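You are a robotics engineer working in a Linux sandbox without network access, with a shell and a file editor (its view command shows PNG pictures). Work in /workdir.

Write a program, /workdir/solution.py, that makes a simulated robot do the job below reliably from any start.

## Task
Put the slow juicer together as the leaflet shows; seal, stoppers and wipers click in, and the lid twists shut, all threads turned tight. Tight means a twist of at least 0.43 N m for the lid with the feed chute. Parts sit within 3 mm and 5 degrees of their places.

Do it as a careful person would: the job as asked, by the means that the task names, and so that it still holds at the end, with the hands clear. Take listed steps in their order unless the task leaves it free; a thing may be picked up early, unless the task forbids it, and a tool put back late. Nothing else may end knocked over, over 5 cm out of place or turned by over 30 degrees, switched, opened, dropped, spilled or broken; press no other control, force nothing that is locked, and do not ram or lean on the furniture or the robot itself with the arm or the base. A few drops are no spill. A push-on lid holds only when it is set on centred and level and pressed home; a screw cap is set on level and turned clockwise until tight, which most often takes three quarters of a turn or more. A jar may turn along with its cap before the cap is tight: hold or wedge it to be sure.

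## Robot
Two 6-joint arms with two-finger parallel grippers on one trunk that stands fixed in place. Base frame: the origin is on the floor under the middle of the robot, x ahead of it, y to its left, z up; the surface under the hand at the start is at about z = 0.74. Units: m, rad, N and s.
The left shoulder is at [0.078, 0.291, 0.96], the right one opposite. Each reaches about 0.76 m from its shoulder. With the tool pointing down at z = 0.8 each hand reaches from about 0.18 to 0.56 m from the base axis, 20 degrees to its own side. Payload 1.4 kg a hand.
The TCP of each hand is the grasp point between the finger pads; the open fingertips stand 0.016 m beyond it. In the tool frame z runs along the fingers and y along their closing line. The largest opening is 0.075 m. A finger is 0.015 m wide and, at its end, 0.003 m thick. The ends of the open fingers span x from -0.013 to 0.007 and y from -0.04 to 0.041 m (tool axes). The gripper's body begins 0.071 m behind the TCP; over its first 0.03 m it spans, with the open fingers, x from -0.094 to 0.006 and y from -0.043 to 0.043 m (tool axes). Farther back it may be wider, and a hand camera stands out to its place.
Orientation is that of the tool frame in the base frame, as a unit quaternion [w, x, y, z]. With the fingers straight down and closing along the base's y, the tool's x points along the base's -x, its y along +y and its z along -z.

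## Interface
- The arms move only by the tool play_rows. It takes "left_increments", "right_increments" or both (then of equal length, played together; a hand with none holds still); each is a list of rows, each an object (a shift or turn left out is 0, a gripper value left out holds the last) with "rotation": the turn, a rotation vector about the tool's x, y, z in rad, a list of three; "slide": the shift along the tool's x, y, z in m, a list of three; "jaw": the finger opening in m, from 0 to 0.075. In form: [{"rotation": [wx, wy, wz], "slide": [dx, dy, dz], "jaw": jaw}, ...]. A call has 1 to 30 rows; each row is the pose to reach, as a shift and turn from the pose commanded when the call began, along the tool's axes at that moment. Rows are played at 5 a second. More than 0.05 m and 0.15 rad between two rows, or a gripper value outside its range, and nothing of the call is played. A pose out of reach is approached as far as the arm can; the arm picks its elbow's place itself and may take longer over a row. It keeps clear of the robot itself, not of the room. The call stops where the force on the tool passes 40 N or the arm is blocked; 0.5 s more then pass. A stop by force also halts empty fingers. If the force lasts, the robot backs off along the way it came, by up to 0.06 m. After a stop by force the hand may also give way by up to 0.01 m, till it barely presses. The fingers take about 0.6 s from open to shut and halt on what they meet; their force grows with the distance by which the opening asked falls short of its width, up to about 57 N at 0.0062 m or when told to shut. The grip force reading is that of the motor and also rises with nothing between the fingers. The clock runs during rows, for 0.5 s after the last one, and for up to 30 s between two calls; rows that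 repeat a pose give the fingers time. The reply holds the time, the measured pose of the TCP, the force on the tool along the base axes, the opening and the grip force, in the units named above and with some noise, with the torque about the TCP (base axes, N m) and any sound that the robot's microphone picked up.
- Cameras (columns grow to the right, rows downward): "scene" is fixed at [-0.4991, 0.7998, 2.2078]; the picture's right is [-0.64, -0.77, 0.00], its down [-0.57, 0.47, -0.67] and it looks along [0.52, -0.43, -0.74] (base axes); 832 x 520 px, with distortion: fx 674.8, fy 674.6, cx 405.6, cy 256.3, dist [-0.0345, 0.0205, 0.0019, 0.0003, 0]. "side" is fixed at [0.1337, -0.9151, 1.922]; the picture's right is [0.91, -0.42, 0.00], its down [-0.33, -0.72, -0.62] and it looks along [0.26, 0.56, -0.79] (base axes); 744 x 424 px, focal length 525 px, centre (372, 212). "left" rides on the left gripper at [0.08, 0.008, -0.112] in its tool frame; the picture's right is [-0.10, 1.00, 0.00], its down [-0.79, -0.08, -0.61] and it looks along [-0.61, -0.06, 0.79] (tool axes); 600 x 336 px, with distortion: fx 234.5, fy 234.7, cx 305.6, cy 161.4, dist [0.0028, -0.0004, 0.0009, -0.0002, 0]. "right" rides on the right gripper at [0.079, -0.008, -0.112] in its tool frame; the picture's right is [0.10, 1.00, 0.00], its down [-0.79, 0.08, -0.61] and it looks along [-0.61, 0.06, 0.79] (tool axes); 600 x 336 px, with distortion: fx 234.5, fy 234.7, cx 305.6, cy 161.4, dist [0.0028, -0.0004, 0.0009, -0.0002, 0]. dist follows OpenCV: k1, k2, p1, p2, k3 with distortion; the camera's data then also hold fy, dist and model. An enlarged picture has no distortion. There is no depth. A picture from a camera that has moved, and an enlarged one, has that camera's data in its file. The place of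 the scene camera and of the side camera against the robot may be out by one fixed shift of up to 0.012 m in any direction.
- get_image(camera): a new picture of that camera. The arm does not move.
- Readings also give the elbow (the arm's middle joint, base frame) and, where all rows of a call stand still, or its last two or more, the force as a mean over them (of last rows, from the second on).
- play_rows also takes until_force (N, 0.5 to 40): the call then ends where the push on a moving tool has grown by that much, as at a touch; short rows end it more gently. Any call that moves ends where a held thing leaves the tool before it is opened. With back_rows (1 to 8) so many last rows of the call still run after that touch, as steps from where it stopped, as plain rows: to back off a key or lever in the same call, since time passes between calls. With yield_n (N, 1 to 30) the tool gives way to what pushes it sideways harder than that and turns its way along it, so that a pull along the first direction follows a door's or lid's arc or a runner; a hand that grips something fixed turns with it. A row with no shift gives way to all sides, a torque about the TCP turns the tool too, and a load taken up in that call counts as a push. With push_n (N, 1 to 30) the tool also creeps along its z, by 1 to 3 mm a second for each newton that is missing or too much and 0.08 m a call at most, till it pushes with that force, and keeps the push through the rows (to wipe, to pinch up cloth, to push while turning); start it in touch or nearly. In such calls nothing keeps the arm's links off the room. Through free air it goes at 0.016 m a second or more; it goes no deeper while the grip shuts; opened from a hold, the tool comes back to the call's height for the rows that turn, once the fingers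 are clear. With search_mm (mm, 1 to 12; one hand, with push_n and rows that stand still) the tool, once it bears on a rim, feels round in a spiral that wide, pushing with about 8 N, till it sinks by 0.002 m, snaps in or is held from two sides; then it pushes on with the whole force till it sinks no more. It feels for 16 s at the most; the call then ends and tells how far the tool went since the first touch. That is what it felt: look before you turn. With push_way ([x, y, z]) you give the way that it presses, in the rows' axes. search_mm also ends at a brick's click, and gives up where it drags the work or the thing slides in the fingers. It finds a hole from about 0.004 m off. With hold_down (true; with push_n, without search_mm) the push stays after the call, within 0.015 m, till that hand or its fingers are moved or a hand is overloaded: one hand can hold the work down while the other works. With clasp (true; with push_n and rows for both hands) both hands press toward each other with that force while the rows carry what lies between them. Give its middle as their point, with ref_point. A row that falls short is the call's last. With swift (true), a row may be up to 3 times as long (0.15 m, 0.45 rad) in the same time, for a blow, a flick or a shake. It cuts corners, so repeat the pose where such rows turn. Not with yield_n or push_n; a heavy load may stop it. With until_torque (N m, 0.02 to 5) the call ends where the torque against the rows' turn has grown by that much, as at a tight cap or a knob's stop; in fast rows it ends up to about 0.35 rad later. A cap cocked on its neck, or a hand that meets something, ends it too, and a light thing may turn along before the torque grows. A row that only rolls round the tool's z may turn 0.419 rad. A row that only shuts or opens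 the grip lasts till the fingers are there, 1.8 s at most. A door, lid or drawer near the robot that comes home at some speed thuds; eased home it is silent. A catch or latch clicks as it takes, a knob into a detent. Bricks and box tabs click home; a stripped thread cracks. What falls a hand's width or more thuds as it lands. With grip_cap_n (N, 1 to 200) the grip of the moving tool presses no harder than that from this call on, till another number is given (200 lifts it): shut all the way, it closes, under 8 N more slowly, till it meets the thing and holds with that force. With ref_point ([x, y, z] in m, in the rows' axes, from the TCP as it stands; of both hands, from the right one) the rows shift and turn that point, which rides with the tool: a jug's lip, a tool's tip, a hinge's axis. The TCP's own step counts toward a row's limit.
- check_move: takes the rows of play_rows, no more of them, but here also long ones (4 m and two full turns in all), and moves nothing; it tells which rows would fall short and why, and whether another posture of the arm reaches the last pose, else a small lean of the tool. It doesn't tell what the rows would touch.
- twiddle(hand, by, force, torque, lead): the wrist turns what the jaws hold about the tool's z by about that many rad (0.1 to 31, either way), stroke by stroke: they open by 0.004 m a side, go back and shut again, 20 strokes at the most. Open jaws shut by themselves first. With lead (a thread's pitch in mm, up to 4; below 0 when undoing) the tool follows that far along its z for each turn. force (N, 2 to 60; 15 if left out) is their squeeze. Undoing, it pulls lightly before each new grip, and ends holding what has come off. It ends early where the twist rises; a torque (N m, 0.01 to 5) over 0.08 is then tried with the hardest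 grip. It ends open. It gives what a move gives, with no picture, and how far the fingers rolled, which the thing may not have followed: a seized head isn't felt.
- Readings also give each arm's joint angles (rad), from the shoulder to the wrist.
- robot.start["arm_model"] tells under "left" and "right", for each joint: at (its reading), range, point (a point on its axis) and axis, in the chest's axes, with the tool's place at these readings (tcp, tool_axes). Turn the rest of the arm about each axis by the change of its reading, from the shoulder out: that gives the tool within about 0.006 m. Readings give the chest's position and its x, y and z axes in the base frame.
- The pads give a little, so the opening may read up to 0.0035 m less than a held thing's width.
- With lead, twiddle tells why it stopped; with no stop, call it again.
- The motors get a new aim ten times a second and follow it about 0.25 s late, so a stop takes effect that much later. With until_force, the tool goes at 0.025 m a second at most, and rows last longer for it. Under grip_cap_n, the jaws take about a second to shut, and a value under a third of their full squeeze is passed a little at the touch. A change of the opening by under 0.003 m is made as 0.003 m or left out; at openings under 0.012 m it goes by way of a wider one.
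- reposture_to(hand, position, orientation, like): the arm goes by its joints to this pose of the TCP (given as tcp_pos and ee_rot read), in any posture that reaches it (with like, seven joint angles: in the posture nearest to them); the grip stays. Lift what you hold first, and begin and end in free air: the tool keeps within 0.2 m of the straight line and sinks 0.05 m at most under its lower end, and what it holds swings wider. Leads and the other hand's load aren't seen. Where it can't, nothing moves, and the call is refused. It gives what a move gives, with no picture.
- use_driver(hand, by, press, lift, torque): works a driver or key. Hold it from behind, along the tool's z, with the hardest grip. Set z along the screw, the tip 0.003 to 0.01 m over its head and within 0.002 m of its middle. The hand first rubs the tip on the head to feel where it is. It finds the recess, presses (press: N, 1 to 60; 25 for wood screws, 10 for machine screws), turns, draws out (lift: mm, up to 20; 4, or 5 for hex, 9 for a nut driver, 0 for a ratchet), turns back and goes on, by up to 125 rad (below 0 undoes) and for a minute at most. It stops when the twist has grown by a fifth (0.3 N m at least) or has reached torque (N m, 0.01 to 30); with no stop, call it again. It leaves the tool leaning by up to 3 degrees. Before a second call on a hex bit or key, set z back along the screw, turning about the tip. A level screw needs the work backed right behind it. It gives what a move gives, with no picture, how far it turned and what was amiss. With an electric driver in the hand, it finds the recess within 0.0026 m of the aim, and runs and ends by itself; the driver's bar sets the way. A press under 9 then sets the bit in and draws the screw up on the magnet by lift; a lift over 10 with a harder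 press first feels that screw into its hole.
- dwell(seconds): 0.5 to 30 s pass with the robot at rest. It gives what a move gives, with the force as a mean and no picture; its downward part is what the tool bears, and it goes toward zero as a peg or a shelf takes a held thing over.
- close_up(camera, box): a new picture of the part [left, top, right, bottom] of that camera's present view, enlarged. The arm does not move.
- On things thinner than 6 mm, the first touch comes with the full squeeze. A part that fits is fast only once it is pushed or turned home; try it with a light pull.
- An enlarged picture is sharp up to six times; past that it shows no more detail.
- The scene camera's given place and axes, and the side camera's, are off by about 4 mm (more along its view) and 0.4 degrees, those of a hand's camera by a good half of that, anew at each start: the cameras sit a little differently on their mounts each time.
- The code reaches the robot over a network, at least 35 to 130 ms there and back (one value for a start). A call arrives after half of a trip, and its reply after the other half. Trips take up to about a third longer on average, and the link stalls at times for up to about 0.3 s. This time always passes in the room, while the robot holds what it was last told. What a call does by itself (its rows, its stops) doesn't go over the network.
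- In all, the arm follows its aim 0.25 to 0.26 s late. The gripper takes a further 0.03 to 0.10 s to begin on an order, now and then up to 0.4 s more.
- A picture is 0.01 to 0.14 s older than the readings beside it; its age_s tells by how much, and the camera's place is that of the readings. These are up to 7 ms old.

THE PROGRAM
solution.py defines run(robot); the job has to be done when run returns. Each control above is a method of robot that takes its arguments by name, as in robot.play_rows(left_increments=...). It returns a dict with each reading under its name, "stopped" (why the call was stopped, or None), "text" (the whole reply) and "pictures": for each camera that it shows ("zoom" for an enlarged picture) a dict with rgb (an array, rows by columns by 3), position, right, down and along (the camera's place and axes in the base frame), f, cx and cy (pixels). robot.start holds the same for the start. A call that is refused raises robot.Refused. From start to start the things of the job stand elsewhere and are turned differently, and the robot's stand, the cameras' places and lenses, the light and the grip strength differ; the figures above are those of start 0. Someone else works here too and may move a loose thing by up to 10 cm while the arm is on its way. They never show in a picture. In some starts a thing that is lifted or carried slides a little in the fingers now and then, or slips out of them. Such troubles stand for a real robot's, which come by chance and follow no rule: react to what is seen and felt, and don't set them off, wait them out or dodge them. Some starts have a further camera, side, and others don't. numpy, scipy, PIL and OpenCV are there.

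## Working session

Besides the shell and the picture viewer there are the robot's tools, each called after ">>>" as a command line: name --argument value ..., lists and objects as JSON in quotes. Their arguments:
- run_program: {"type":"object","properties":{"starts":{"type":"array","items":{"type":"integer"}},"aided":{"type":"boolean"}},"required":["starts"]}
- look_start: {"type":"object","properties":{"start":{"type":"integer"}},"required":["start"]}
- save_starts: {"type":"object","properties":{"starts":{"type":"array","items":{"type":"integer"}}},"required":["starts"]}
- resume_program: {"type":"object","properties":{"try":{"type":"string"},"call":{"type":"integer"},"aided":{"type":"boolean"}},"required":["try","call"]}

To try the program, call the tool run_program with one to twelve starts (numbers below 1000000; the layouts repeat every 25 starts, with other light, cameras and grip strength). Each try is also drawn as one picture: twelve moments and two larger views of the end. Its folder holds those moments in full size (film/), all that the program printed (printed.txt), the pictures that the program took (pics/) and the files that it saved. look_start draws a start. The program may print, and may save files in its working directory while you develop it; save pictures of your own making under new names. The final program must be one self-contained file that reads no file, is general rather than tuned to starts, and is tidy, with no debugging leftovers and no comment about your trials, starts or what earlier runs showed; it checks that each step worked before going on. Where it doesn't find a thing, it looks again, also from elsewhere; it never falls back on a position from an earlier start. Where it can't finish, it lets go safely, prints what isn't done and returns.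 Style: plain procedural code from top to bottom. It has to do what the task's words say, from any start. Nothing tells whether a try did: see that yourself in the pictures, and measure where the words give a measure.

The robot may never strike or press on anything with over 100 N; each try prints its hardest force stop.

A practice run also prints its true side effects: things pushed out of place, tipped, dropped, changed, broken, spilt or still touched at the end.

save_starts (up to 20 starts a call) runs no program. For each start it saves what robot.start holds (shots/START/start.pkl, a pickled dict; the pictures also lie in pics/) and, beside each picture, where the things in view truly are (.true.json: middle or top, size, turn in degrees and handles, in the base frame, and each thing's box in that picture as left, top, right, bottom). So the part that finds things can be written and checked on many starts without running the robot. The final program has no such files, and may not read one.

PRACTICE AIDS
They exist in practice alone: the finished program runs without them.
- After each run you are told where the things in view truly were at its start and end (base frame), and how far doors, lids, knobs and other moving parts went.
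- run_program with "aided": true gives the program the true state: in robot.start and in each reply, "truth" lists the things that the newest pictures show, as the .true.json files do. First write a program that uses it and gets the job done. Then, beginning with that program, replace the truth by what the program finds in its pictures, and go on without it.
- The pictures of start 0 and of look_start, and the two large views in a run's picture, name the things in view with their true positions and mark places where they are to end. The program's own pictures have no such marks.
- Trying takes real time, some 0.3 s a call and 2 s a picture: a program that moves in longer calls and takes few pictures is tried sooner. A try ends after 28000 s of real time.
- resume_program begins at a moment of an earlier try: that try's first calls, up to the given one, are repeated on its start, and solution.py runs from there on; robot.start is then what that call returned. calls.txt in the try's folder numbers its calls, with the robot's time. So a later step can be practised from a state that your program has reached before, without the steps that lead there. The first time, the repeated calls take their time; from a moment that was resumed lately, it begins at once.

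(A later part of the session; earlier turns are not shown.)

```bash
cd /workdir && cat src/25_robot* src/30_state* src/35_fit*
```

```text
# ---------------------------------------------------------------- the robot's arms and hands

HANDS = ('left', 'right')
SIDE = {'left': 1, 'right': -1}
UPPER_ARM = np.array([0, 0, 0.264])
FOREARM = np.array([-0.06, 0, 0.245])
WRIST = np.array([0, 0, 0.0739])
GRIPPER = np.array([0.044, 0, 0.1664])
LOWEST = np.array([-2.5, -1.536, 0.55, -1.536, -1.536, -2.06])
HIGHEST = np.array([2.5, 2.06, 3.054, 1.536, 1.536, 2.06])
AXES = (Z, Y, Y, Y, X, Z)
WIDEST = 0.075


def finger(side):
    cuts = [(13.8, -5.8, -0.3, 2.7), (-12.9, -30.6, 0.8, 7.3), (-34, -46.4, 1.7, 15.9),
            (-53, -92, 2.5, 23.6), (-68, -92, 2.5, 23.6)]
    part = model([convex((x, side * y, z) for z, back, *faces in pair for x in (back, 6.3) for y in faces)
                  for pair in zip(cuts, cuts[1:])], 2)
    c = part['creases']
    part['creases'] = c[((abs(c[:, 5]) > 0.5) | (c[:, 2] > 0.005)) & (c[:, 2] > -0.052) & (c[:, 0] > -0.04)]
    return part


FINGERS = {1: finger(1), -1: finger(-1)}
PALM = model([block((-94, 6), (-43, 43), (-90, -66)), block((-92, -14), (-30, 30), (-200, -90))], 4)
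LENS = model([convex([(x, y, z) for y in (-22, 22) for x, z in ((70, -119), (89, -104), (104, -124), (85, -139))]),
              block((-14, 85), (-12, 12), (-138, -124))], 4)
LINK = model([block((-40, 40), (-42, 42), (-35, 290))], 15)
TRUNK = model([block((-80, 155), (-425, 425), (700, 865))]
              + [lathe((0, 860, 0), (radius, 860, 0), (radius, top, 0), (0, top, 0), at=at)
                 for radius, top, at in ((45, 2200, (-40, 0)), (52, 1000, (60, 300)), (52, 1000, (60, -300)))], 50)


def shoulder(hand):
    return np.array([0.06, 0.3 * SIDE[hand], 0.96])


def links(hand, q):
    """The frames of the arm's six joints, each after its own turn, and of the tool."""
    frames = [pose(None, shoulder(hand))]
    for offset, axis, angle in zip((0 * X, 0.02 * X, UPPER_ARM, FOREARM, WRIST, 0 * X, GRIPPER), (*AXES, Z), (*q, 0)):
        frames.append(frames[-1] @ pose(turn(axis * angle), offset))
    return frames[1:]


def jacobian(hand, q):
    *frames, tool = links(hand, q)
    axes = np.array([f[:3, :3] @ axis for f, axis in zip(frames, AXES)])
    return np.c_[np.cross(axes, tool[:3, 3] - np.array(frames)[:, :3, 3]), axes].T


def joints(hand, tools):
    """The joint angles for a tool pose, or for a stack of them."""
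    r = tools[..., :3, :3]
    centre = tools[..., :3, 3] - r @ GRIPPER - shoulder(hand)
    q1 = np.arctan2(centre[..., 1], centre[..., 0])
    c, s = np.cos(q1)[..., None], np.sin(q1)[..., None]
    out, across = c * r[..., 0, :] + s * r[..., 1, :], c * r[..., 1, :] - s * r[..., 0, :]
    pitch = np.arctan2(out[..., 2], r[..., 2, 2]) % (2 * np.pi)
    u = norm(centre[..., :2]) - 0.02 - WRIST[2] * np.sin(pitch)
    v = centre[..., 2] - WRIST[2] * np.cos(pitch)
    a, b = norm(UPPER_ARM), norm(FOREARM)
    cosine = (u * u + v * v - a * a - b * b) / (2 * a * b)
    bend = np.arccos(np.clip(cosine, -1, 1))
    q2 = np.arctan2(u, v) - np.arctan2(b * np.sin(bend), a + b * np.cos(bend))
    q3 = bend + np.arctan2(-FOREARM[0], FOREARM[2])
    return np.stack([q1, q2, q3, pitch - q2 - q3, -np.arcsin(np.clip(across[..., 2], -1, 1)),
                     np.arctan2(across[..., 0], across[..., 1])], -1)


def slack(q):
    """How far joint angles stay within their limits."""
    return np.minimum(q - LOWEST, HIGHEST - q).min(-1)


def read_pose(reply, hand):
    w, *xyz = reply[hand + '_ee_rot']
    return pose(Rotation.from_quat([*xyz, w]).as_matrix(), reply[hand + '_tcp_pos'])


def camera_pose(picture):
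    axes = np.array([picture['right'], picture['down'], picture['along']]).T
    return pose(Rotation.from_matrix(axes).as_matrix(), picture['position'])


def hand_solids(tool, opening):
    return [(PALM, tool)] + [(FINGERS[side], tool @ pose(None, side * opening / 2 * Y)) for side in (1, -1)]


def arm_solids(hand, q):
    frames = links(hand, q)
    return [(LINK, frames[1]), (LINK, frames[2] @ pose(turn(-0.08 * Y), -0.035 * X)),
            (LINK, frames[3] @ np.diag([1, 1, 0.3, 1]))]

# ---------------------------------------------------------------- where things are, and how sure that is

PLACE = {}    # name -> pose, in the frame of its parent
PARENT = {}   # name -> what it rides on; absent for what stands in the room
ARMS = {hand + ' arm': hand for hand in HANDS}
SIZES = dict.fromkeys([*PARTS, 'scene', 'side', *HANDS, *(hand + ' camera' for hand in HANDS)], 6) | dict.fromkeys(ARMS, 11)
SLOT = {name: np.arange(end - size, end) for (name, size), end in zip(SIZES.items(), np.cumsum(list(SIZES.values())))}
DOUBT = np.zeros((sum(SIZES.values()),) * 2)   # the joint covariance of all poses, each along its own axes
OFFSETS = {hand: np.zeros(11) for hand in HANDS}   # errors of the six joints, and of the arm's place and lean
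ANGLES = {}


def chain(name):
    return [name] + (chain(PARENT[name]) if name in PARENT else [])


def where(name):
    return where(PARENT[name]) @ PLACE[name] if name in PARENT else PLACE[name]


def put(name, m):
    PLACE[name] = inverse(where(PARENT[name])) @ m if name in PARENT else m


def pivot(name):
    return PARTS[name]['middle'] if name in PARTS else np.zeros(3)


def middle(name):
    return apply(where(name), pivot(name))


def sag(q):
    """How far the arm's weight bends each joint beyond its reading."""
    pitch, none = q[..., 1:4].sum(-1), 0 * q[..., 0]
    return DEG * np.stack([none, 0.2 * np.sin(q[..., 1]), none, 0.55 * np.sin(pitch),
                           0.47 * np.cos(pitch) * np.sin(q[..., 4]), none], -1)


def footing(hand, offsets):
    return shifted(turned(np.eye(4), [*offsets[9:], 0], shoulder(hand)), offsets[6:9])


def arm_pose(hand, q, error=0.0):
    offsets = OFFSETS[hand] + error
    return footing(hand, offsets) @ links(hand, q + offsets[:6] + sag(q))[-1]


def tool_at(hand, q):
    """Where the hand truly is at these readings."""
    return arm_pose(hand, q) @ PLACE[hand]


def angles_for(hand, tools):
    """The readings at which the hand truly has a pose, or each of a stack of them."""
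    q = joints(hand, inverse(footing(hand, OFFSETS[hand])) @ tools @ inverse(PLACE[hand])) - OFFSETS[hand][:6]
    return q - sag(q)


def freedoms(name):
    """How a thing's errors shift and turn it along its own axes."""
    if name not in ARMS:
        return np.eye(6)
    hand = ARMS[name]
    both = np.kron(np.eye(2), PLACE[name][:3, :3].T)
    leans = np.c_[np.cross([X, Y], PLACE[name][:3, 3] - shoulder(hand)), [X, Y]].T
    return both @ np.c_[jacobian(hand, ANGLES[hand] + OFFSETS[hand][:6]), np.eye(6, 3), leans]


def nudged(name, m, error):
    if name in ARMS:
        return arm_pose(ARMS[name], ANGLES[ARMS[name]], error)
    r = turn(error[3:])
    return m @ pose(r, error[:3] + pivot(name) - r @ pivot(name))


def spread(shift, angle, axes=np.eye(3)):
    """A covariance from a shift in mm and an angle in degrees (one or three each, along the given axes)."""
    both = np.kron(np.eye(2), axes)
    return both @ np.diag(np.r_[np.ones(3) * shift * MM, np.ones(3) * angle * DEG] ** 2) @ both.T


def loosen(name, shift, angle, frame=None):
    """Grow a thing's uncertainty, along the axes of the room or of a frame."""
    axes = where(name)[:3, :3].T @ (np.eye(3) if frame is None else frame[:3, :3])
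    DOUBT[np.ix_(SLOT[name], SLOT[name])] += spread(shift, angle, axes)


def forget(name, keep=0.0):
    DOUBT[SLOT[name]] *= keep
    DOUBT[:, SLOT[name]] *= keep


def assume(name, m, shift, angle):
    """Take a thing to be at pose m, whatever was known of it."""
    put(name, m)
    forget(name)
    loosen(name, shift, angle)


def slopes_of(nodes, name, base, points, pulls):
    """How far the errors of the nodes move points of one thing along pulls, as seen from another."""
    columns = []
    for node in nodes:
        axes = where(node)[:3, :3]
        sign = (node in chain(name)) - (base is not None and node in chain(base))
        columns.append(sign * np.c_[pulls @ axes, np.cross(points - middle(node), pulls) @ axes] @ freedoms(node))
    return np.hstack(columns)


def slots(nodes):
    return np.concatenate([SLOT[node] for node in nodes])


def nodes_of(*names):
    return list(dict.fromkeys(node for name in names if name for node in chain(name)))


def attach(name, parent):
    """Let a thing ride on another, or on none, from where it is now."""
    nodes = nodes_of(name, parent)
    m, centre = where(name), middle(name)
    axes = m[:3, :3].T
    moves = slopes_of(nodes, name, parent, np.tile(centre, (3, 1)), axes)
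    turns = slopes_of(nodes, name, parent, centre + axes[[1, 2, 0]], axes[[2, 0, 1]]) - moves[[2, 0, 1]]
    change = np.eye(len(DOUBT))
    change[np.ix_(SLOT[name], slots(nodes))] = np.vstack([moves, turns])
    DOUBT[:] = change @ DOUBT @ change.T
    PARENT.pop(name, None)
    if parent:
        PARENT[name] = parent
    put(name, m)


def doubt_of(name, base, directions, point=None):
    """The covariance of a thing's place along some directions, as seen from another thing."""
    nodes = nodes_of(name, base)
    at = middle(name) if point is None else point
    slopes = slopes_of(nodes, name, base, np.tile(at, (len(directions), 1)), np.array(directions))
    return slopes @ DOUBT[np.ix_(slots(nodes), slots(nodes))] @ slopes.T


def track(hand, q):
    """Follow an arm's reading. What its model leaves unexplained fades as it moves."""
    arm = hand + ' arm'
    old, new = PLACE.get(arm, np.eye(4)), arm_pose(hand, q)
    way = norm(new[:3, 3] - old[:3, 3]) + 0.15 * norm(turn_of(new @ inverse(old)))
    ANGLES[hand], PLACE[arm] = q, new
    keep = np.exp(-way / 0.25)
    PLACE[hand] = between(np.eye(4), PLACE[hand], keep)
    forget(hand, keep)
    fresh = np.sqrt(1 - keep ** 2)
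    loosen(hand, 1.0 * fresh, 0.35 * fresh)


def accept(nodes, normal, right):
    """Take over a measurement, given as normal equations: it also corrects all that is tied to the nodes."""
    chosen = slots(nodes)
    gain = DOUBT[:, chosen] @ np.linalg.inv(np.eye(len(chosen)) + normal @ DOUBT[np.ix_(chosen, chosen)])
    errors = gain @ right
    DOUBT[:] -= gain @ normal @ DOUBT[chosen]
    DOUBT[:] = (DOUBT + DOUBT.T) / 2
    for name in PLACE:
        PLACE[name] = nudged(name, PLACE[name], errors[SLOT[name]])
    for arm, hand in ARMS.items():
        OFFSETS[hand] += errors[SLOT[arm]]

# ---------------------------------------------------------------- fitting models to pictures

OPEN_HAND = dict(FINGERS[1], solids=[], clear=True, middle=np.zeros(3), creases=np.vstack(
    [FINGERS[side]['creases'] + np.eye(13)[1] * side * WIDEST / 2 for side in (1, -1)]))
MODELS = PARTS | dict.fromkeys(HANDS, dict(OPEN_HAND, clear=False))
OPENING = dict.fromkeys(HANDS, WIDEST)
DICE = np.random.default_rng(0)


def robot_in_view(camera):
    """The robot's solids that may hide things from a camera: each with the camera's pose in it, and a margin."""
    solids = [(TRUNK, np.eye(4), 0.0)] if camera not in PARENT else []
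    for hand in HANDS:
        own = PARENT.get(camera) == hand
        solids += [(part, m, (1 if own else 2.5) * MM) for part, m in hand_solids(where(hand), OPENING[hand])]
        if not own:
            solids += [(part, m, 5 * MM) for part, m in [(LENS, where(hand))] + arm_solids(hand, ANGLES[hand])]
    return [(part, inverse(m) @ where(camera), margin) for part, m, margin in solids]


def blank_shot(picture, camera):
    return {'camera': camera, 'f': picture['f'], 'centre': np.array([picture['cx'], picture['cy']]),
            'size': np.array(picture['rgb'].shape[1::-1]), 'robot': robot_in_view(camera)}


def make_shot(picture, camera):
    """An undistorted picture in brightness and two colour channels, with its level of grain."""
    mix = np.array([[0.45, 0.65, 0.35], [0.8, -0.8, 0.0], [0.35, 0.35, -0.7]], np.float32)
    image = cv2.GaussianBlur(cv2.transform(picture['rgb'].astype(np.float32), mix), (0, 0), 0.9)
    grain = np.percentile(norm(image[2::3, ::3] - image[:-2:3, ::3]), 35) / 2
    return dict(blank_shot(picture, camera), rgb=picture['rgb'], image=image, grain=grain, fields={})


def project(shot, points):
    p = apply(inverse(where(shot['camera'])), points)
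    return shot['centre'] + shot['f'] * p[..., :2] / np.maximum(p[..., 2:], 1e-3), p[..., 2]


def scale_at(shot, name):
    return shot['f'] / max(project(shot, middle(name))[1], 0.07)


def behind_robot(shot, points):
    local = apply(inverse(where(shot['camera'])), points)
    hidden = np.zeros(len(points), bool)
    for solid, camera, margin in shot['robot']:
        hidden[~hidden] = hides(solid, apply(camera, local[~hidden]), camera[:3, 3], margin)
    return hidden


def edge_points(shot, name, others=True, framed=True):
    """The part's edge points that the picture should show: in its frame, as pixels, and the pixels' normals."""
    part, m, eye = MODELS[name], where(name), where(shot['camera'])[:3, 3]
    local_eye = apply(inverse(m), eye)
    points, along, outward = outline(part, local_eye)
    pixels, depth = project(shot, apply(m, points))
    keep = depth > 0.02
    if framed:
        keep &= (pixels > 4).all(1) & (pixels < shot['size'] - 5).all(1)
    if not part['clear']:
        keep[keep] = ~hides(part, (points + 0.4 * MM * outward)[keep], local_eye)
    if others and name in PARTS:
        lifted = apply(m, points + 0.6 * MM * outward + 1.5 * MM * unit(local_eye - points))
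        for other in PLACE:
            if other != name and other in PARTS and (name == 'base' or not PARTS[other]['clear']) and keep.any():
                back = inverse(where(other))
                keep[keep] = ~hides(PARTS[other], apply(back, lifted[keep]), apply(back, eye))
        keep[keep] = ~behind_robot(shot, apply(m, points[keep]))
    points, pixels = points[keep], pixels[keep]
    tangent = unit(project(shot, apply(m, points + 0.1 * MM * along[keep]))[0] - pixels)
    return points, pixels, tangent[:, ::-1] * [1, -1]


def edges_across(shot, pixels, normals, reach):
    """The strongest edges within reach along each normal: their offsets and strengths (0 to 1)."""
    offsets = np.arange(-reach - 2, reach + 3, dtype=np.float32)
    line = pixels[:, None] + offsets[:, None] * normals[:, None]
    colour = 0
    for aside in (-3, -1.5, 0, 1.5, 3):
        at = (line + aside * normals[:, None, ::-1] * [1, -1]).astype(np.float32)
        colour = colour + cv2.remap(shot['image'], at, None, cv2.INTER_LINEAR, borderMode=cv2.BORDER_REPLICATE)
    slope = norm(colour[:, 2:] - colour[:, :-2]).astype(np.float32) / 10
    before, here, after = slope[:, :-2], slope[:, 1:-1], slope[:, 2:]
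    floor = 1.3 * shot['grain'] + 0.25
    strength = here ** 2 / (here ** 2 + floor ** 2 * 2) * np.sqrt(here / (here + 5 * floor))
    strength *= np.minimum(1, 1.6 * here / (cv2.dilate(slope, np.ones((1, 9), np.uint8))[:, 1:-1] + 1e-6))
    strength *= (here > before) & (here >= after)
    exact = offsets[2:-2] + np.clip(0.5 * (after - before) / (2 * here - before - after + 1e-6), -0.5, 0.5)
    best = np.argsort(-strength, 1)[:, :6]
    return np.take_along_axis(exact, best, 1), np.take_along_axis(strength, best, 1)


def scan(shot, name, reach):
    """Gather the picture's edges near the model's."""
    points, pixels, normals = edge_points(shot, name)
    if len(points) < 6:
        return None
    scale = scale_at(shot, name)
    offsets, strengths = edges_across(shot, pixels, normals, int(np.clip(reach * scale, 5, 45)))
    return dict(shot=shot, name=name, points=points, pixels=pixels, normals=normals, scale=scale,
                offsets=offsets, strengths=strengths)


def match(s, width):
    """Soft choice among the edges near each model point: the miss in pixels, its weight, and the support."""
    world = apply(where(s['name']), s['points'])
    gap = s['offsets'] - ((project(s['shot'], world)[0] - s['pixels']) * s['normals']).sum(1)[:, None]
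    likely = s['strengths'] * np.exp(-0.5 * gap ** 2 / max((width * s['scale']) ** 2, 0.64 + (0.2 * MM * s['scale']) ** 2))
    total = likely.sum(1)
    return world, (likely * gap).sum(1) / (total + 1e-9), total / (total + 0.2), likely.max(1)


def pixel_slopes(nodes, shot, name, world, normals):
    """How the errors of the nodes move the pixels of a thing's points along their normals."""
    camera = where(shot['camera'])
    p = apply(inverse(camera), world)
    pulls = np.c_[normals, -(normals * p[:, :2]).sum(1) / p[:, 2]] * shot['f'] / p[:, 2:]
    return slopes_of(nodes, name, shot['camera'], world, pulls @ camera[:3, :3].T)


def edge_field(shot, shrink):
    """The picture's edges, made smaller, as cosine and sine of twice their direction."""
    if shrink not in shot['fields']:
        small = cv2.resize(shot['image'], None, fx=1 / shrink, fy=1 / shrink, interpolation=cv2.INTER_AREA)
        gx, gy = (cv2.Sobel(small, -1, *k, scale=1 / 8) for k in ((1, 0), (0, 1)))
        xx, yy, xy = (gx * gx).sum(2), (gy * gy).sum(2), (gx * gy).sum(2)
        power = xx + yy
        level = 0.7 * power + 0.3 * cv2.dilate(power, np.ones((5, 5), np.uint8)) + (1.2 + shot['grain']) ** 2
        shot['fields'][shrink] = cv2.GaussianBlur(np.dstack([xx - yy, 2 * xy]) / level[..., None], (0, 0), 0.8)
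    return shot['fields'][shrink]


def agreement(shot, at, normals, shrink):
    """How well each row of pixels lies on edges across the normals, in the picture made smaller."""
    nx, ny = normals.T.astype(np.float32)
    found = cv2.remap(edge_field(shot, shrink), (at + 0.5) / shrink - 0.5, None, cv2.INTER_LINEAR)
    return found.reshape(len(at), -1) @ np.stack([nx * nx - ny * ny, 2 * nx * ny], 1).ravel() / len(nx)


def search(shot, name, nodes, doubt):
    """Sample the ways in which the doubt can move a thing's outline, coarse to fine, for the one that suits best.

    Gives how the nodes' errors move the outline's points along their normals, and how far these have to move.
    """
    points, pixels, normals = edge_points(shot, name)
    pick = np.linspace(0, len(points) - 1, min(len(points), 150)).astype(int)
    world, pixels, normals = apply(where(name), points[pick]), pixels[pick], normals[pick]
    slopes = np.stack([pixel_slopes(nodes, shot, name, world, 0 * normals + axis) for axis in np.eye(2)], 1)
    values, vectors = np.linalg.eigh(doubt)
    modes, sizes, _ = np.linalg.svd(slopes.reshape(-1, len(doubt)) @ vectors * np.sqrt(values.clip(0)), False)
    modes, sizes = (modes * sizes).T[:6].astype(np.float32), sizes[:6] / np.sqrt(len(pick))
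    scale = scale_at(shot, name)
    finest = max(1.25, 0.4 * MM * scale)
    blur = max(finest, min(sizes[0] / 3, scale * MODELS[name]['radius'] / 8))
    samples = 1.4 * DICE.standard_normal((4000 if sizes[0] > 2 * finest else 800, 6), np.float32)
    while True:
        moves = (samples @ modes).reshape(len(samples), -1, 2)
        scores = agreement(shot, moves + pixels.astype(np.float32), normals, int(round(blur)))
        scores *= 1 - 0.008 * (samples ** 2).sum(1)
        if blur < 0.7 * finest:
            break
        steps = DICE.standard_normal((30, 40, 6)) * np.minimum(0.7, 0.7 * blur / (sizes + 1e-9))
        samples = (samples[np.argsort(-scores)[:40]] + steps).reshape(-1, 6).astype(np.float32)
        blur /= 1.5
    trust = np.clip(scores.max() / 0.12 - 1, 0, 1) / np.sqrt(len(pick) / 10) / (0.8 * MM * scale)
    return trust * np.einsum('nij,ni->nj', slopes, normals), trust * (moves[np.argmax(scores)] * normals).sum(1)


def fit(views):
    """The poses that lay the models' edges on those of the pictures; views are (shot, name) pairs.

    Nothing is changed. Gives the normal equations, the fitted poses, and each view's support (0 to 1).
    """
    nodes = nodes_of(*(node for shot, name in views for node in (name, shot['camera'])))
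    before = {node: PLACE[node] for node in nodes}
    prior = doubt = DOUBT[np.ix_(slots(nodes), slots(nodes))]
    errors, normal, right = np.zeros(len(prior)), np.zeros_like(prior), np.zeros(len(prior))

    def solve():
        after = prior @ np.linalg.inv(np.eye(len(prior)) + normal @ prior)
        for node, error in zip(nodes, np.split(after @ right, np.cumsum([SIZES[node] for node in nodes]))):
            PLACE[node] = nudged(node, before[node], error)
        return after @ right, after

    def width_of(shot, name):
        points, _, normals = edge_points(shot, name)
        if len(points) < 8:
            return 0.0
        slopes = pixel_slopes(nodes, shot, name, apply(where(name), points), normals)
        return np.sqrt((slopes @ doubt * slopes).sum(1).mean()) / scale_at(shot, name)

    for shot, name in views:
        if width_of(shot, name) > 0.5 * MM:
            slopes, moves = search(shot, name, nodes, doubt)
            normal += slopes.T @ slopes
            right += slopes.T @ (moves + slopes @ errors)
            errors, doubt = solve()
    widths = [np.clip(width_of(shot, name), 0.7 * MM, 2 * MM) for shot, name in views]
    for wide, narrow in ((1.0, 0.5), (0.35, 0.0)):
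        scans = [scan(shot, name, 3 * wide * width + MM) for (shot, name), width in zip(views, widths)]
        for share in np.linspace(wide, narrow, 3):
            normal, right = 0 * normal, 0 * right
            for s, width in zip(scans, widths):
                if s:
                    world, miss, weight, _ = match(s, share * width)
                    noise = (0.25 + ((0.2 * MM) ** 2 + (0.3 * share * width) ** 2) * s['scale'] ** 2) * max(1, len(miss) / 40)
                    slopes = pixel_slopes(nodes, s['shot'], s['name'], world, s['normals'])
                    weighted = slopes.T * weight / noise
                    normal += weighted @ slopes
                    right += weighted @ ((1.3 if share else 1) * miss + slopes @ errors)
            errors, doubt = solve()
    result = {'equations': (nodes, normal, right), 'where': {name: where(name) for _, name in views},
              'support': np.array([match(s, 0)[3].mean() if s else 0.0 for s in scans]),
              'count': np.array([len(s['points']) if s else 0 for s in scans])}
    PLACE.update(before)
    return result
```

```bash
cd /workdir && cat src/40_plan* src/45_move*
```

```text
# ---------------------------------------------------------------- room to move, and ways to hold a part

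# name -> what it goes on, its place there, and at what heights above that (mm) its way in begins,
# becomes narrow, and the part can be let go
SEATS = {
    'brush': ('base', (76, -52, 10), 30, 30, 0),
    'cup': ('base', (128, 0, 10), 4, 3.5, 0.5),
    'beaker': ('base', (-128, 0, 10), 4, 3.5, 0.5),
    'sieve': ('beaker', (0, 0, 75), 20, 6, 4),
    'drum': ('base', (0, 0, 140), 34, 13.7, 0),
    'seal': ('drum', (0, 0, 0.2), 76, 15, 4),
    'juice stopper': ('drum', (-96, 0, 34), 36, 12, 4),
    'pulp stopper': ('drum', (96, 0, 34), 36, 12, 4),
    'frame': ('drum', (0, 0, 15), 61, 61, 14),
    'wiper 1': ('frame', (53.2, 0, 5), 56, 37.4, 16),
    'wiper 2': ('frame', (-53.2, 0, 5), 56, 37.4, 16),
    'strainer': ('drum', (0, 0, 15), 61, 8, 3),
    'auger': ('drum', (0, 0, 25), 51, 9, 0),
    'lid': ('drum', (0, 0, 64), 12, 12, 6),
    'funnel': ('lid', (0, 0, 63), 12, 12, 0),
    'pusher': ('funnel', (0, 0, -46.8), 83, 61.8, 0),
}
HEADINGS = np.arange(0, 360, 10)
ACROSS = [angle for angle in HEADINGS if abs(wrap(angle, 180)) <= 30]
# name -> faces to pinch: radius and height of their top edge, thickness, slope, depths of grip, headings.
# With a depth below 0 the fingers cross the part's axis at that height, and reach so far beyond it.
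PINCHES = {
    'brush': [(0, 52, 11.8, 0, (-8,), HEADINGS)],
    'cup': [(36.6, 105, 2.5, 0, (20,), HEADINGS)],
    'beaker': [(36.6, 95, 2.5, 0, (20,), HEADINGS)],
    'sieve': [(36, 28.8, 10, 0, (10,), HEADINGS)],
    'drum': [(62, 76, 4, 0, (22,), HEADINGS)],
    'seal': [(0, 25, 42, 0, (8.5,), HEADINGS)],
    'juice stopper': [(0, 25.7, 25, 0, (12,), HEADINGS)],
    'pulp stopper': [(0, 25.7, 29.6, 0, (12,), HEADINGS)],
    'frame': [(49.4, 45, 2.5, 0, (9,), [a for a in HEADINGS if 40 <= a % 180 <= 140])],
    'wiper 1': [(0, 54, 4.4, 0, (14,), (0, 180)), (0, 54, 11.6, 0, (14,), (90, 270))],
    'strainer': [(45.4, 58, 4, 0, (9,), HEADINGS)],
    'auger': [(0, 50, 15.6, 0, (14,), HEADINGS)],
    'lid': [(0, 75, 44.8, 0, (35,), HEADINGS)],
    'funnel': [(44.7, 36, 2.7, 41, (17,), HEADINGS)],
    'pusher': [(0, 98, 27.8, 0, (14,), HEADINGS)],
    'base': [(59.8, 150, 4.4, 3, (8.5,), HEADINGS)],
}
PINCHES['wiper 2'] = PINCHES['wiper 1']
SYMMETRY = {'drum': 360, 'frame': 180, 'wiper 1': 180, 'wiper 2': 180}   # all others go in at any heading
FAR = 0.02
HAND_BALLS = np.array([(-44, 0, -170, 50), (-44, 0, -125, 50), (-44, 0, -85, 50), (40, 0, -125, 25), (85, 0, -120, 32)]) * MM


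def thin_out(points, spacing):
    return points[np.unique((points / spacing).round(), axis=0, return_index=True)[1]]


def hand_cloud():
    """Points on the hand: place, the share of the opening that moves them, and the room that they want."""
    rows = []
    for side, part in FINGERS.items():
        points = np.vstack([skin(s, 2.5 * MM) for s in part['solids']])
        for chosen, spacing, room in ((points[:, 2] > -0.015, 4, 0), (points[:, 2] <= -0.015, 10, 2)):
            rows += [(*p, side / 2, room * MM) for p in thin_out(points[chosen], spacing * MM)]
    rows += [(*p, 0, 7 * MM) for part in (PALM, LENS) for p in thin_out(part['skin'], 0.022)]
    return np.array(rows)


CLOUD = hand_cloud()


def make_grips(pinches):
    """The ways to hold a part, by kind and heading: tool poses in its frame, and each kind's thickness and tilt."""
    tip = np.array([(x, 0, z) for z in np.arange(-40, 14.1, 1.5) for x in np.arange(6.2, -18.7 + 0.93 * z, -1.5)]) * MM
    around = np.array([standing(None, angle * DEG) for angle in HEADINGS])
    found = []
    for radius, top, width, slope, depths, headings in pinches:
        for depth, tilt, flip in itertools.product(depths, np.arange(-70, 81, 5) * DEG, (0, np.pi) if radius else (0,)):
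            leaning = turn(-tilt * Y) @ np.diag([-1.0, 1, -1])
            face = tip @ leaning.T
            if depth > 0:
                low = face[:, 2].min() + depth * MM
                tool = pose(leaning, [-face[face[:, 2] < low, 0].mean(), 0, -low])
            elif abs(tilt) > 30 * DEG:
                axis = face[np.argmax(face[:, 0] * tilt), 0] + np.sign(tilt) * depth * MM
                tool = pose(leaning, [-axis, 0, -face[np.abs(face[:, 0] - axis) < MM, 2].mean()])
            else:
                continue
            wall = pose(turn(slope * DEG * Y), [radius * MM, 0, top * MM]) @ standing(None, np.pi / 2 + flip)
            found.append((around @ wall @ tool, np.isin(HEADINGS, headings), width * MM, tilt))
    return dict(zip(('tool', 'valid', 'width', 'tilt'), map(np.array, zip(*found))))


GRIPS = {name: make_grips(pinches) for name, pinches in PINCHES.items()}
TOUCHES = {name: make_grips([(0, top, opening, 0, (0.1,), headings)]) for name, top, opening, headings in (
    ('seal', 25, 24, HEADINGS), ('juice stopper', 25.7, 0, HEADINGS), ('pulp stopper', 25.7, 0, HEADINGS),
    ('wiper 1', 54, 0, ACROSS), ('wiper 2', 54, 0, ACROSS))}


def gaps_to(part, m, points, room):
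    """The gaps between points that want some room and a part at pose m, up to FAR."""
    p = apply(inverse(m), points)
    near = np.flatnonzero((np.abs(p - part['box'][0]) < part['box'][1] + FAR).all(1))
    gaps = np.full(len(points), FAR)
    gaps[near] = np.minimum(FAR, distance(part, p[near]) - room[near])
    return gaps


def held_by(hand):
    return next((name for name in PARTS if PARENT.get(name) == hand), None)


def other(hand):
    return HANDS[hand == 'left']


def obstacles(skip=()):
    return [(PARTS[name], where(name)) for name in PLACE
            if name in PARTS and name not in skip and chain(name)[-1] not in ARMS]


def whole_arm(hand, q):
    tool = tool_at(hand, q)
    return hand_solids(tool, OPENING[hand]) + [(LENS, tool)] + arm_solids(hand, q)


def balls(hand, q):
    """Balls that wrap an arm from its elbow on, and its load: their middles and radii."""
    frames, load = links(hand, q), held_by(hand)
    on_tool = list(HAND_BALLS) + [(x, side * OPENING[hand] / 2, z, r) for side in (1, -1) for x, z, r in ((0, 0, 0.018), (-0.02, -0.04, 0.035))]
    on_tool += [(*apply(PLACE[load], pivot(load)), PARTS[load]['radius'])] if load else []
    centres = np.vstack([apply(frames[-1], np.array(on_tool)[:, :3]), np.linspace(frames[2][:3, 3], frames[3][:3, 3], 5)])
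    return centres, np.r_[np.array(on_tool)[:, 3], [0.058] * 5]


def apart(hand, way, others):
    """The gap between the two arms at each of one arm's readings, with the other at any of its own."""
    centres, radii = map(np.concatenate, zip(*(balls(other(hand), q) for q in others)))
    own = [balls(hand, q) for q in way]
    return np.array([(norm(c[:, None] - centres) - r[:, None] - radii).min() for c, r in own])


def gaps_of(poses, points, room, things):
    """The least gap, at each of the poses, between points that ride on it and the things."""
    points = (points @ poses[:, :3, :3].transpose(0, 2, 1) + poses[:, None, :3, 3]).reshape(-1, 3)
    room = np.tile(room, len(poses))
    centre, half = (points.max(0) + points.min(0)) / 2, np.ptp(points, axis=0) / 2
    gaps = np.minimum(FAR, points[:, 2] - room - MAT + 2 * MM)
    for part, m in things:
        if (np.abs(apply(m, part['middle']) - centre) < half + part['radius'] + FAR).all():
            gaps = np.minimum(gaps, gaps_to(part, m, points, room + 5 * MM * (part is TRUNK)))
    return gaps.reshape(len(poses), -1).min(1)


def clearance(tools, opening, things, load=None):
    """The least gap, at each pose, between the hand with its load and the things, the mats and the trunk."""
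    points, room = CLOUD[:, :3] + np.outer(CLOUD[:, 3] * opening, Y), CLOUD[:, 4]
    if load:
        carried = apply(PLACE[load], thin_out(PARTS[load]['skin'], 0.01))
        points, room = np.vstack([points, carried]), np.r_[room, np.zeros(len(carried))]
    return gaps_of(np.array(tools), points, room, things + [(TRUNK, np.eye(4))])


def way_out(tools):
    """The direction in which open fingers leave a part: as nearly upward as their faces allow."""
    across = tools[..., :3, 1]
    return unit(Z - across * across[..., 2:])


def along(tools, direction, lengths):
    out = np.repeat(tools[..., None, :, :], len(lengths), -3)
    out[..., :3, 3] += np.asarray(direction)[..., None, :] * np.array(lengths)[:, None]
    return out


def effort(hand, ways):
    """How awkward each row of tool poses is for the arm; infinite where one is out of reach."""
    q = angles_for(hand, ways)
    margin = slack(q).min(-1)
    return np.where(margin > 0.09, 0.06 / np.maximum(margin, 0.09) + 0.25 * (q[..., 4] ** 2).max(-1), np.inf)


def station(hand, name, m, rise, spare):
    """The cost of each grip on a part at pose m, which the hand must be able to lift by rise."""
    grips = GRIPS[name]
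    tools = m @ grips['tool']
    ways = np.concatenate([along(tools, way_out(tools), [0, 0.035]), along(tools, Z, [rise])], -3)
    level = np.abs(tools[..., 2, 1]) < (0.75 if name == 'funnel' else 0.45)
    cost = np.where(grips['valid'] & level, effort(hand, ways), np.inf)
    return {'ways': ways, 'cost': cost, 'checked': np.isinf(cost), 'opening': grips['width'] + 2 * spare}


def check_room(place, kind, k, things):
    """Add what the lack of room costs to one grip of a station; tells whether that was still to do."""
    if place['checked'][kind, k]:
        return False
    way = place['ways'][kind, k]
    gap = clearance([way[0], between(way[0], way[1], 0.5), way[1]], place['opening'][kind], things).min()
    place['cost'][kind, k] += 2 * MM / gap - 2 * MM / FAR if gap > 0.7 * MM else np.inf
    place['checked'][kind, k] = True
    return True


def best_pair(name, start, end, symmetry, limit=np.inf):
    """The best grip that serves at both stations: its cost, its kind and its two headings."""
    things = obstacles([name])
    alike = np.where((HEADINGS[:, None] - HEADINGS) % symmetry == 0, 0, np.inf)
    lean = 0.8 * GRIPS[name]['tilt'][:, None, None] ** 2
    cost = start['cost'][:, :, None] + end['cost'][:, None, :] + alike + lean
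    while True:
        kind, i, j = np.unravel_index(np.argmin(cost), cost.shape)
        if not cost[kind, i, j] < limit:
            return None
        if not (check_room(end, kind, j, things) or check_room(start, kind, i, things)):
            return cost[kind, i, j], kind, i, j
        cost[kind] = start['cost'][kind, :, None] + end['cost'][kind] + alike + lean[kind]


def seat_of(name):
    parent, at, *_ = SEATS[name]
    return where(parent) @ pose(None, np.array(at) * MM)


def way_in(name):
    return np.array(SEATS[name][2:]) * MM


def seat_station(hand, name):
    top, _, low = way_in(name)
    return station(hand, name, shifted(seat_of(name), low * Z), top + 0.012 - low, 2 * MM)

# ---------------------------------------------------------------- moving the arms

LINE = {}      # the robot, and its last reply
AIM = {}       # hand -> the joint angles last commanded
WANT = {}      # hand -> the readings that this aim is meant to bring about
TRIM = {}      # hand -> what the joints have been found to need beyond that
LOAD = {}      # hand -> the weight that it bears
ADRIFT = set()  # hands whose aim the robot has changed by itself
STIFFNESS = np.array([80, 80, 80, 10, 10, 10])
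SHAKE = np.array([0.5, 0.7, -0.7, 0.7, 0.7, 0.7]) * DEG
CALMING = [(-1) ** k * size for k, size in enumerate(np.linspace(1.5, 0.5, 8))] + [0]


class Setback(Exception):
    """A step did not go as planned."""


def call(control, **arguments):
    reply = LINE['reply'] = getattr(LINE['robot'], control)(**arguments)
    for hand in HANDS:
        track(hand, joints(hand, read_pose(reply, hand)))
        OPENING[hand] = reply[hand + '_opening']
    return reply


def aim_for(hand, q, down=0.0):
    """The command under which the soft joints stand at q, bear the hand's load and press down with a force."""
    return q + TRIM[hand] + jacobian(hand, q)[2] * (LOAD[hand] - down) / STIFFNESS


def rows_for(hand, aims, **more):
    back = inverse(links(hand, AIM[hand])[-1])
    return [{'slide': step[:3, 3].tolist(), 'rotation': turn_of(step).tolist(), **more}
            for step in (back @ links(hand, q)[-1] for q in aims)]


def allowed(ways):
    """Whether the robot would take its hands along these readings without meeting itself."""
    rows = {hand + '_increments': rows_for(hand, way) for hand, way in ways.items()}
    return 'would meet' not in LINE['robot'].check_move(**rows)['text']


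def play(aims, jaws=None, **options):
    """Send joint aims, a list for each hand. Tells whether they were played to their end."""
    count = max(map(len, aims.values()))
    for first in range(0, count, 24):
        rows = {}
        for hand, way in aims.items():
            way = [way[min(k, len(way) - 1)] for k in range(first, min(first + 24, count))]
            jaw = {'jaw': float(np.clip(jaws[hand], 0, WIDEST))} if jaws else {}
            rows[hand + '_increments'] = rows_for(hand, way, **jaw)
            AIM[hand] = way[-1]
            loosen(hand, 0.3, 0.08)
        reply = call('play_rows', **rows, **options)
        if reply['stopped'] or any('out of reach' in key for key in reply):
            for hand in aims:
                AIM[hand] = WANT[hand] = ANGLES[hand]
                TRIM[hand] = np.zeros(6)
                ADRIFT.add(hand)
            return False
    return True


def renew_aim(hand):
    """Give the arm a known aim where it stands; for free air only."""
    m = links(hand, ANGLES[hand])[-1]
    q = joints(hand, m)
    call('reposture_to', hand=hand, position=m[:3, 3].tolist(),
         orientation=np.roll(Rotation.from_matrix(m[:3, :3]).as_quat(), 1).tolist(),
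         like=LINE['reply'][hand + '_joint angles'])
    AIM[hand] = WANT[hand] = q
    ADRIFT.discard(hand)


def in_steps(hand, corners, stride=0.03):
    """Joint angles from the first corner through the others, so close that the tool's steps stay within stride."""
    way = []
    for a, b in zip(corners, corners[1:]):
        rates = [jacobian(hand, q) @ (b - a) for q in (a, (a + b) / 2, b)]
        count = int(max(max(norm(rate[:3]), 0.3 * norm(rate[3:])) for rate in rates) / stride) + 1
        way += list(np.linspace(a, b, count + 1)[1:])
    return way


def follow(ways, calm=False, tremble=0.0, down=(0,), jaws=None, **options):
    """Lead the hands along lists of readings, pressing down with a force for each; the last force stays.

    Shaking frees the joints from their friction.
    """
    aims = {}
    for hand, way in ways.items():
        rows = [aim_for(hand, q, down[min(k, len(down) - 1)]) for k, q in enumerate(way)]
        shaken = [row + tremble * (-1) ** (len(way) - k) * SHAKE for k, row in enumerate(rows)]
        aims[hand] = in_steps(hand, [AIM[hand], shaken[0]], 0.04) + shaken[1:]
        aims[hand] += [rows[-1] + size * SHAKE for size in (CALMING if calm else [0])]
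        WANT[hand] = way[-1]
    return play(aims, jaws, **options)


def straight(hand, goal, stride=0.02):
    """Readings along a straight line to a pose."""
    start = tool_at(hand, WANT[hand])
    count = int(max(norm(goal[:3, 3] - start[:3, 3]), 0.25 * norm(turn_of(goal @ inverse(start)))) / stride) + 1
    way = angles_for(hand, np.array([between(start, goal, (k + 1) / count) for k in range(count)]))
    if slack(way).min() < 0.02:
        raise Setback(f'the {hand} hand cannot reach that far')
    return list(way)


def glide(goals, stride=0.02, **options):
    if not follow({hand: straight(hand, goal, stride) for hand, goal in goals.items()}, **options):
        raise Setback('a hand was stopped')


def settle(goals, stride=0.012):
    """Glide through free air, come to rest, and learn from what the joints still miss."""
    glide(goals, stride, tremble=0.7, calm=True)
    for hand in goals:
        miss = WANT[hand] - ANGLES[hand]
        print('    settle',hand,miss/DEG,(jacobian(hand,ANGLES[hand])[:3]@miss/MM).round(1))
        TRIM[hand] = np.clip(TRIM[hand] + miss - np.clip(0.7 * miss, -0.3 * DEG, 0.3 * DEG), -3 * DEG, 3 * DEG)


def set_jaws(jaws, **options):
    return play({hand: [AIM[hand]] for hand in jaws}, jaws, **options)


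def route(hand, end):
    """Readings from the present ones to end that keep the hand and its load clear of everything."""
    start, load = WANT[hand], held_by(hand)
    things = obstacles()
    raised = np.array([0, -1.0, 0, 0.5, 0, 0])
    detours = [[]] + [[start + a * raised, end + b * raised]
                      for a, b in sorted(itertools.product((0, 0.12, 0.25, 0.4, 0.6), repeat=2), key=sum)[1:]]
    for size in np.linspace(0.15, 0.5, 60):
        halfway = (start + end) / 2 + 0.4 * raised + size * DICE.normal(size=6)
        detours.append([start + 0.3 * DICE.random() * raised, halfway, end + 0.3 * DICE.random() * raised])
    best = -6 * MM, None
    for corners in detours:
        if corners and slack(np.array(corners)).min() < min(0.06, slack(start), slack(end)):
            continue
        way = in_steps(hand, [start, *corners, end])
        tools = np.array([tool_at(hand, q) for q in [start] + way])
        length = np.r_[0, np.cumsum(norm(np.diff(tools[:, :3, 3], axis=0)))]
        spare = np.inf
        for gaps, wanted in ((clearance(tools, OPENING[hand], things, load), 0.9 * FAR),
                             (apart(hand, [start] + way, [WANT[other(hand)]]), 0.05)):
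            need = np.minimum(gaps[0] + 0.15 * length, gaps[-1] + 0.15 * (length[-1] - length)) - MM
            spare = min(spare, (gaps - np.minimum(need, wanted)).min())
        spare = min(spare, 0)
        if spare > best[0] and allowed({hand: way[::-1][::len(way) // 25 + 1][::-1]}):
            best = spare, way
        if best[0] == 0:
            break
    return best[1]


def travel(hand, goal, needed=True):
    """Take a hand to a pose round all that is in the way. Tells whether there was a way."""
    if hand in ADRIFT:
        renew_aim(hand)
    way = route(hand, angles_for(hand, goal))
    if way:
        TRIM[hand] = np.zeros(6)
        if not follow({hand: way}):
            raise Setback(f'the {hand} hand was stopped on its way')
    elif needed:
        raise Setback(f'there is no free way for the {hand} hand')
    return bool(way)


def go_home(hand):
    travel(hand, pose(turn(-15 * DEG * Y) @ np.diag([-1.0, 1, -1]), [0.34, 0.33 * SIDE[hand], 1.0]))
```

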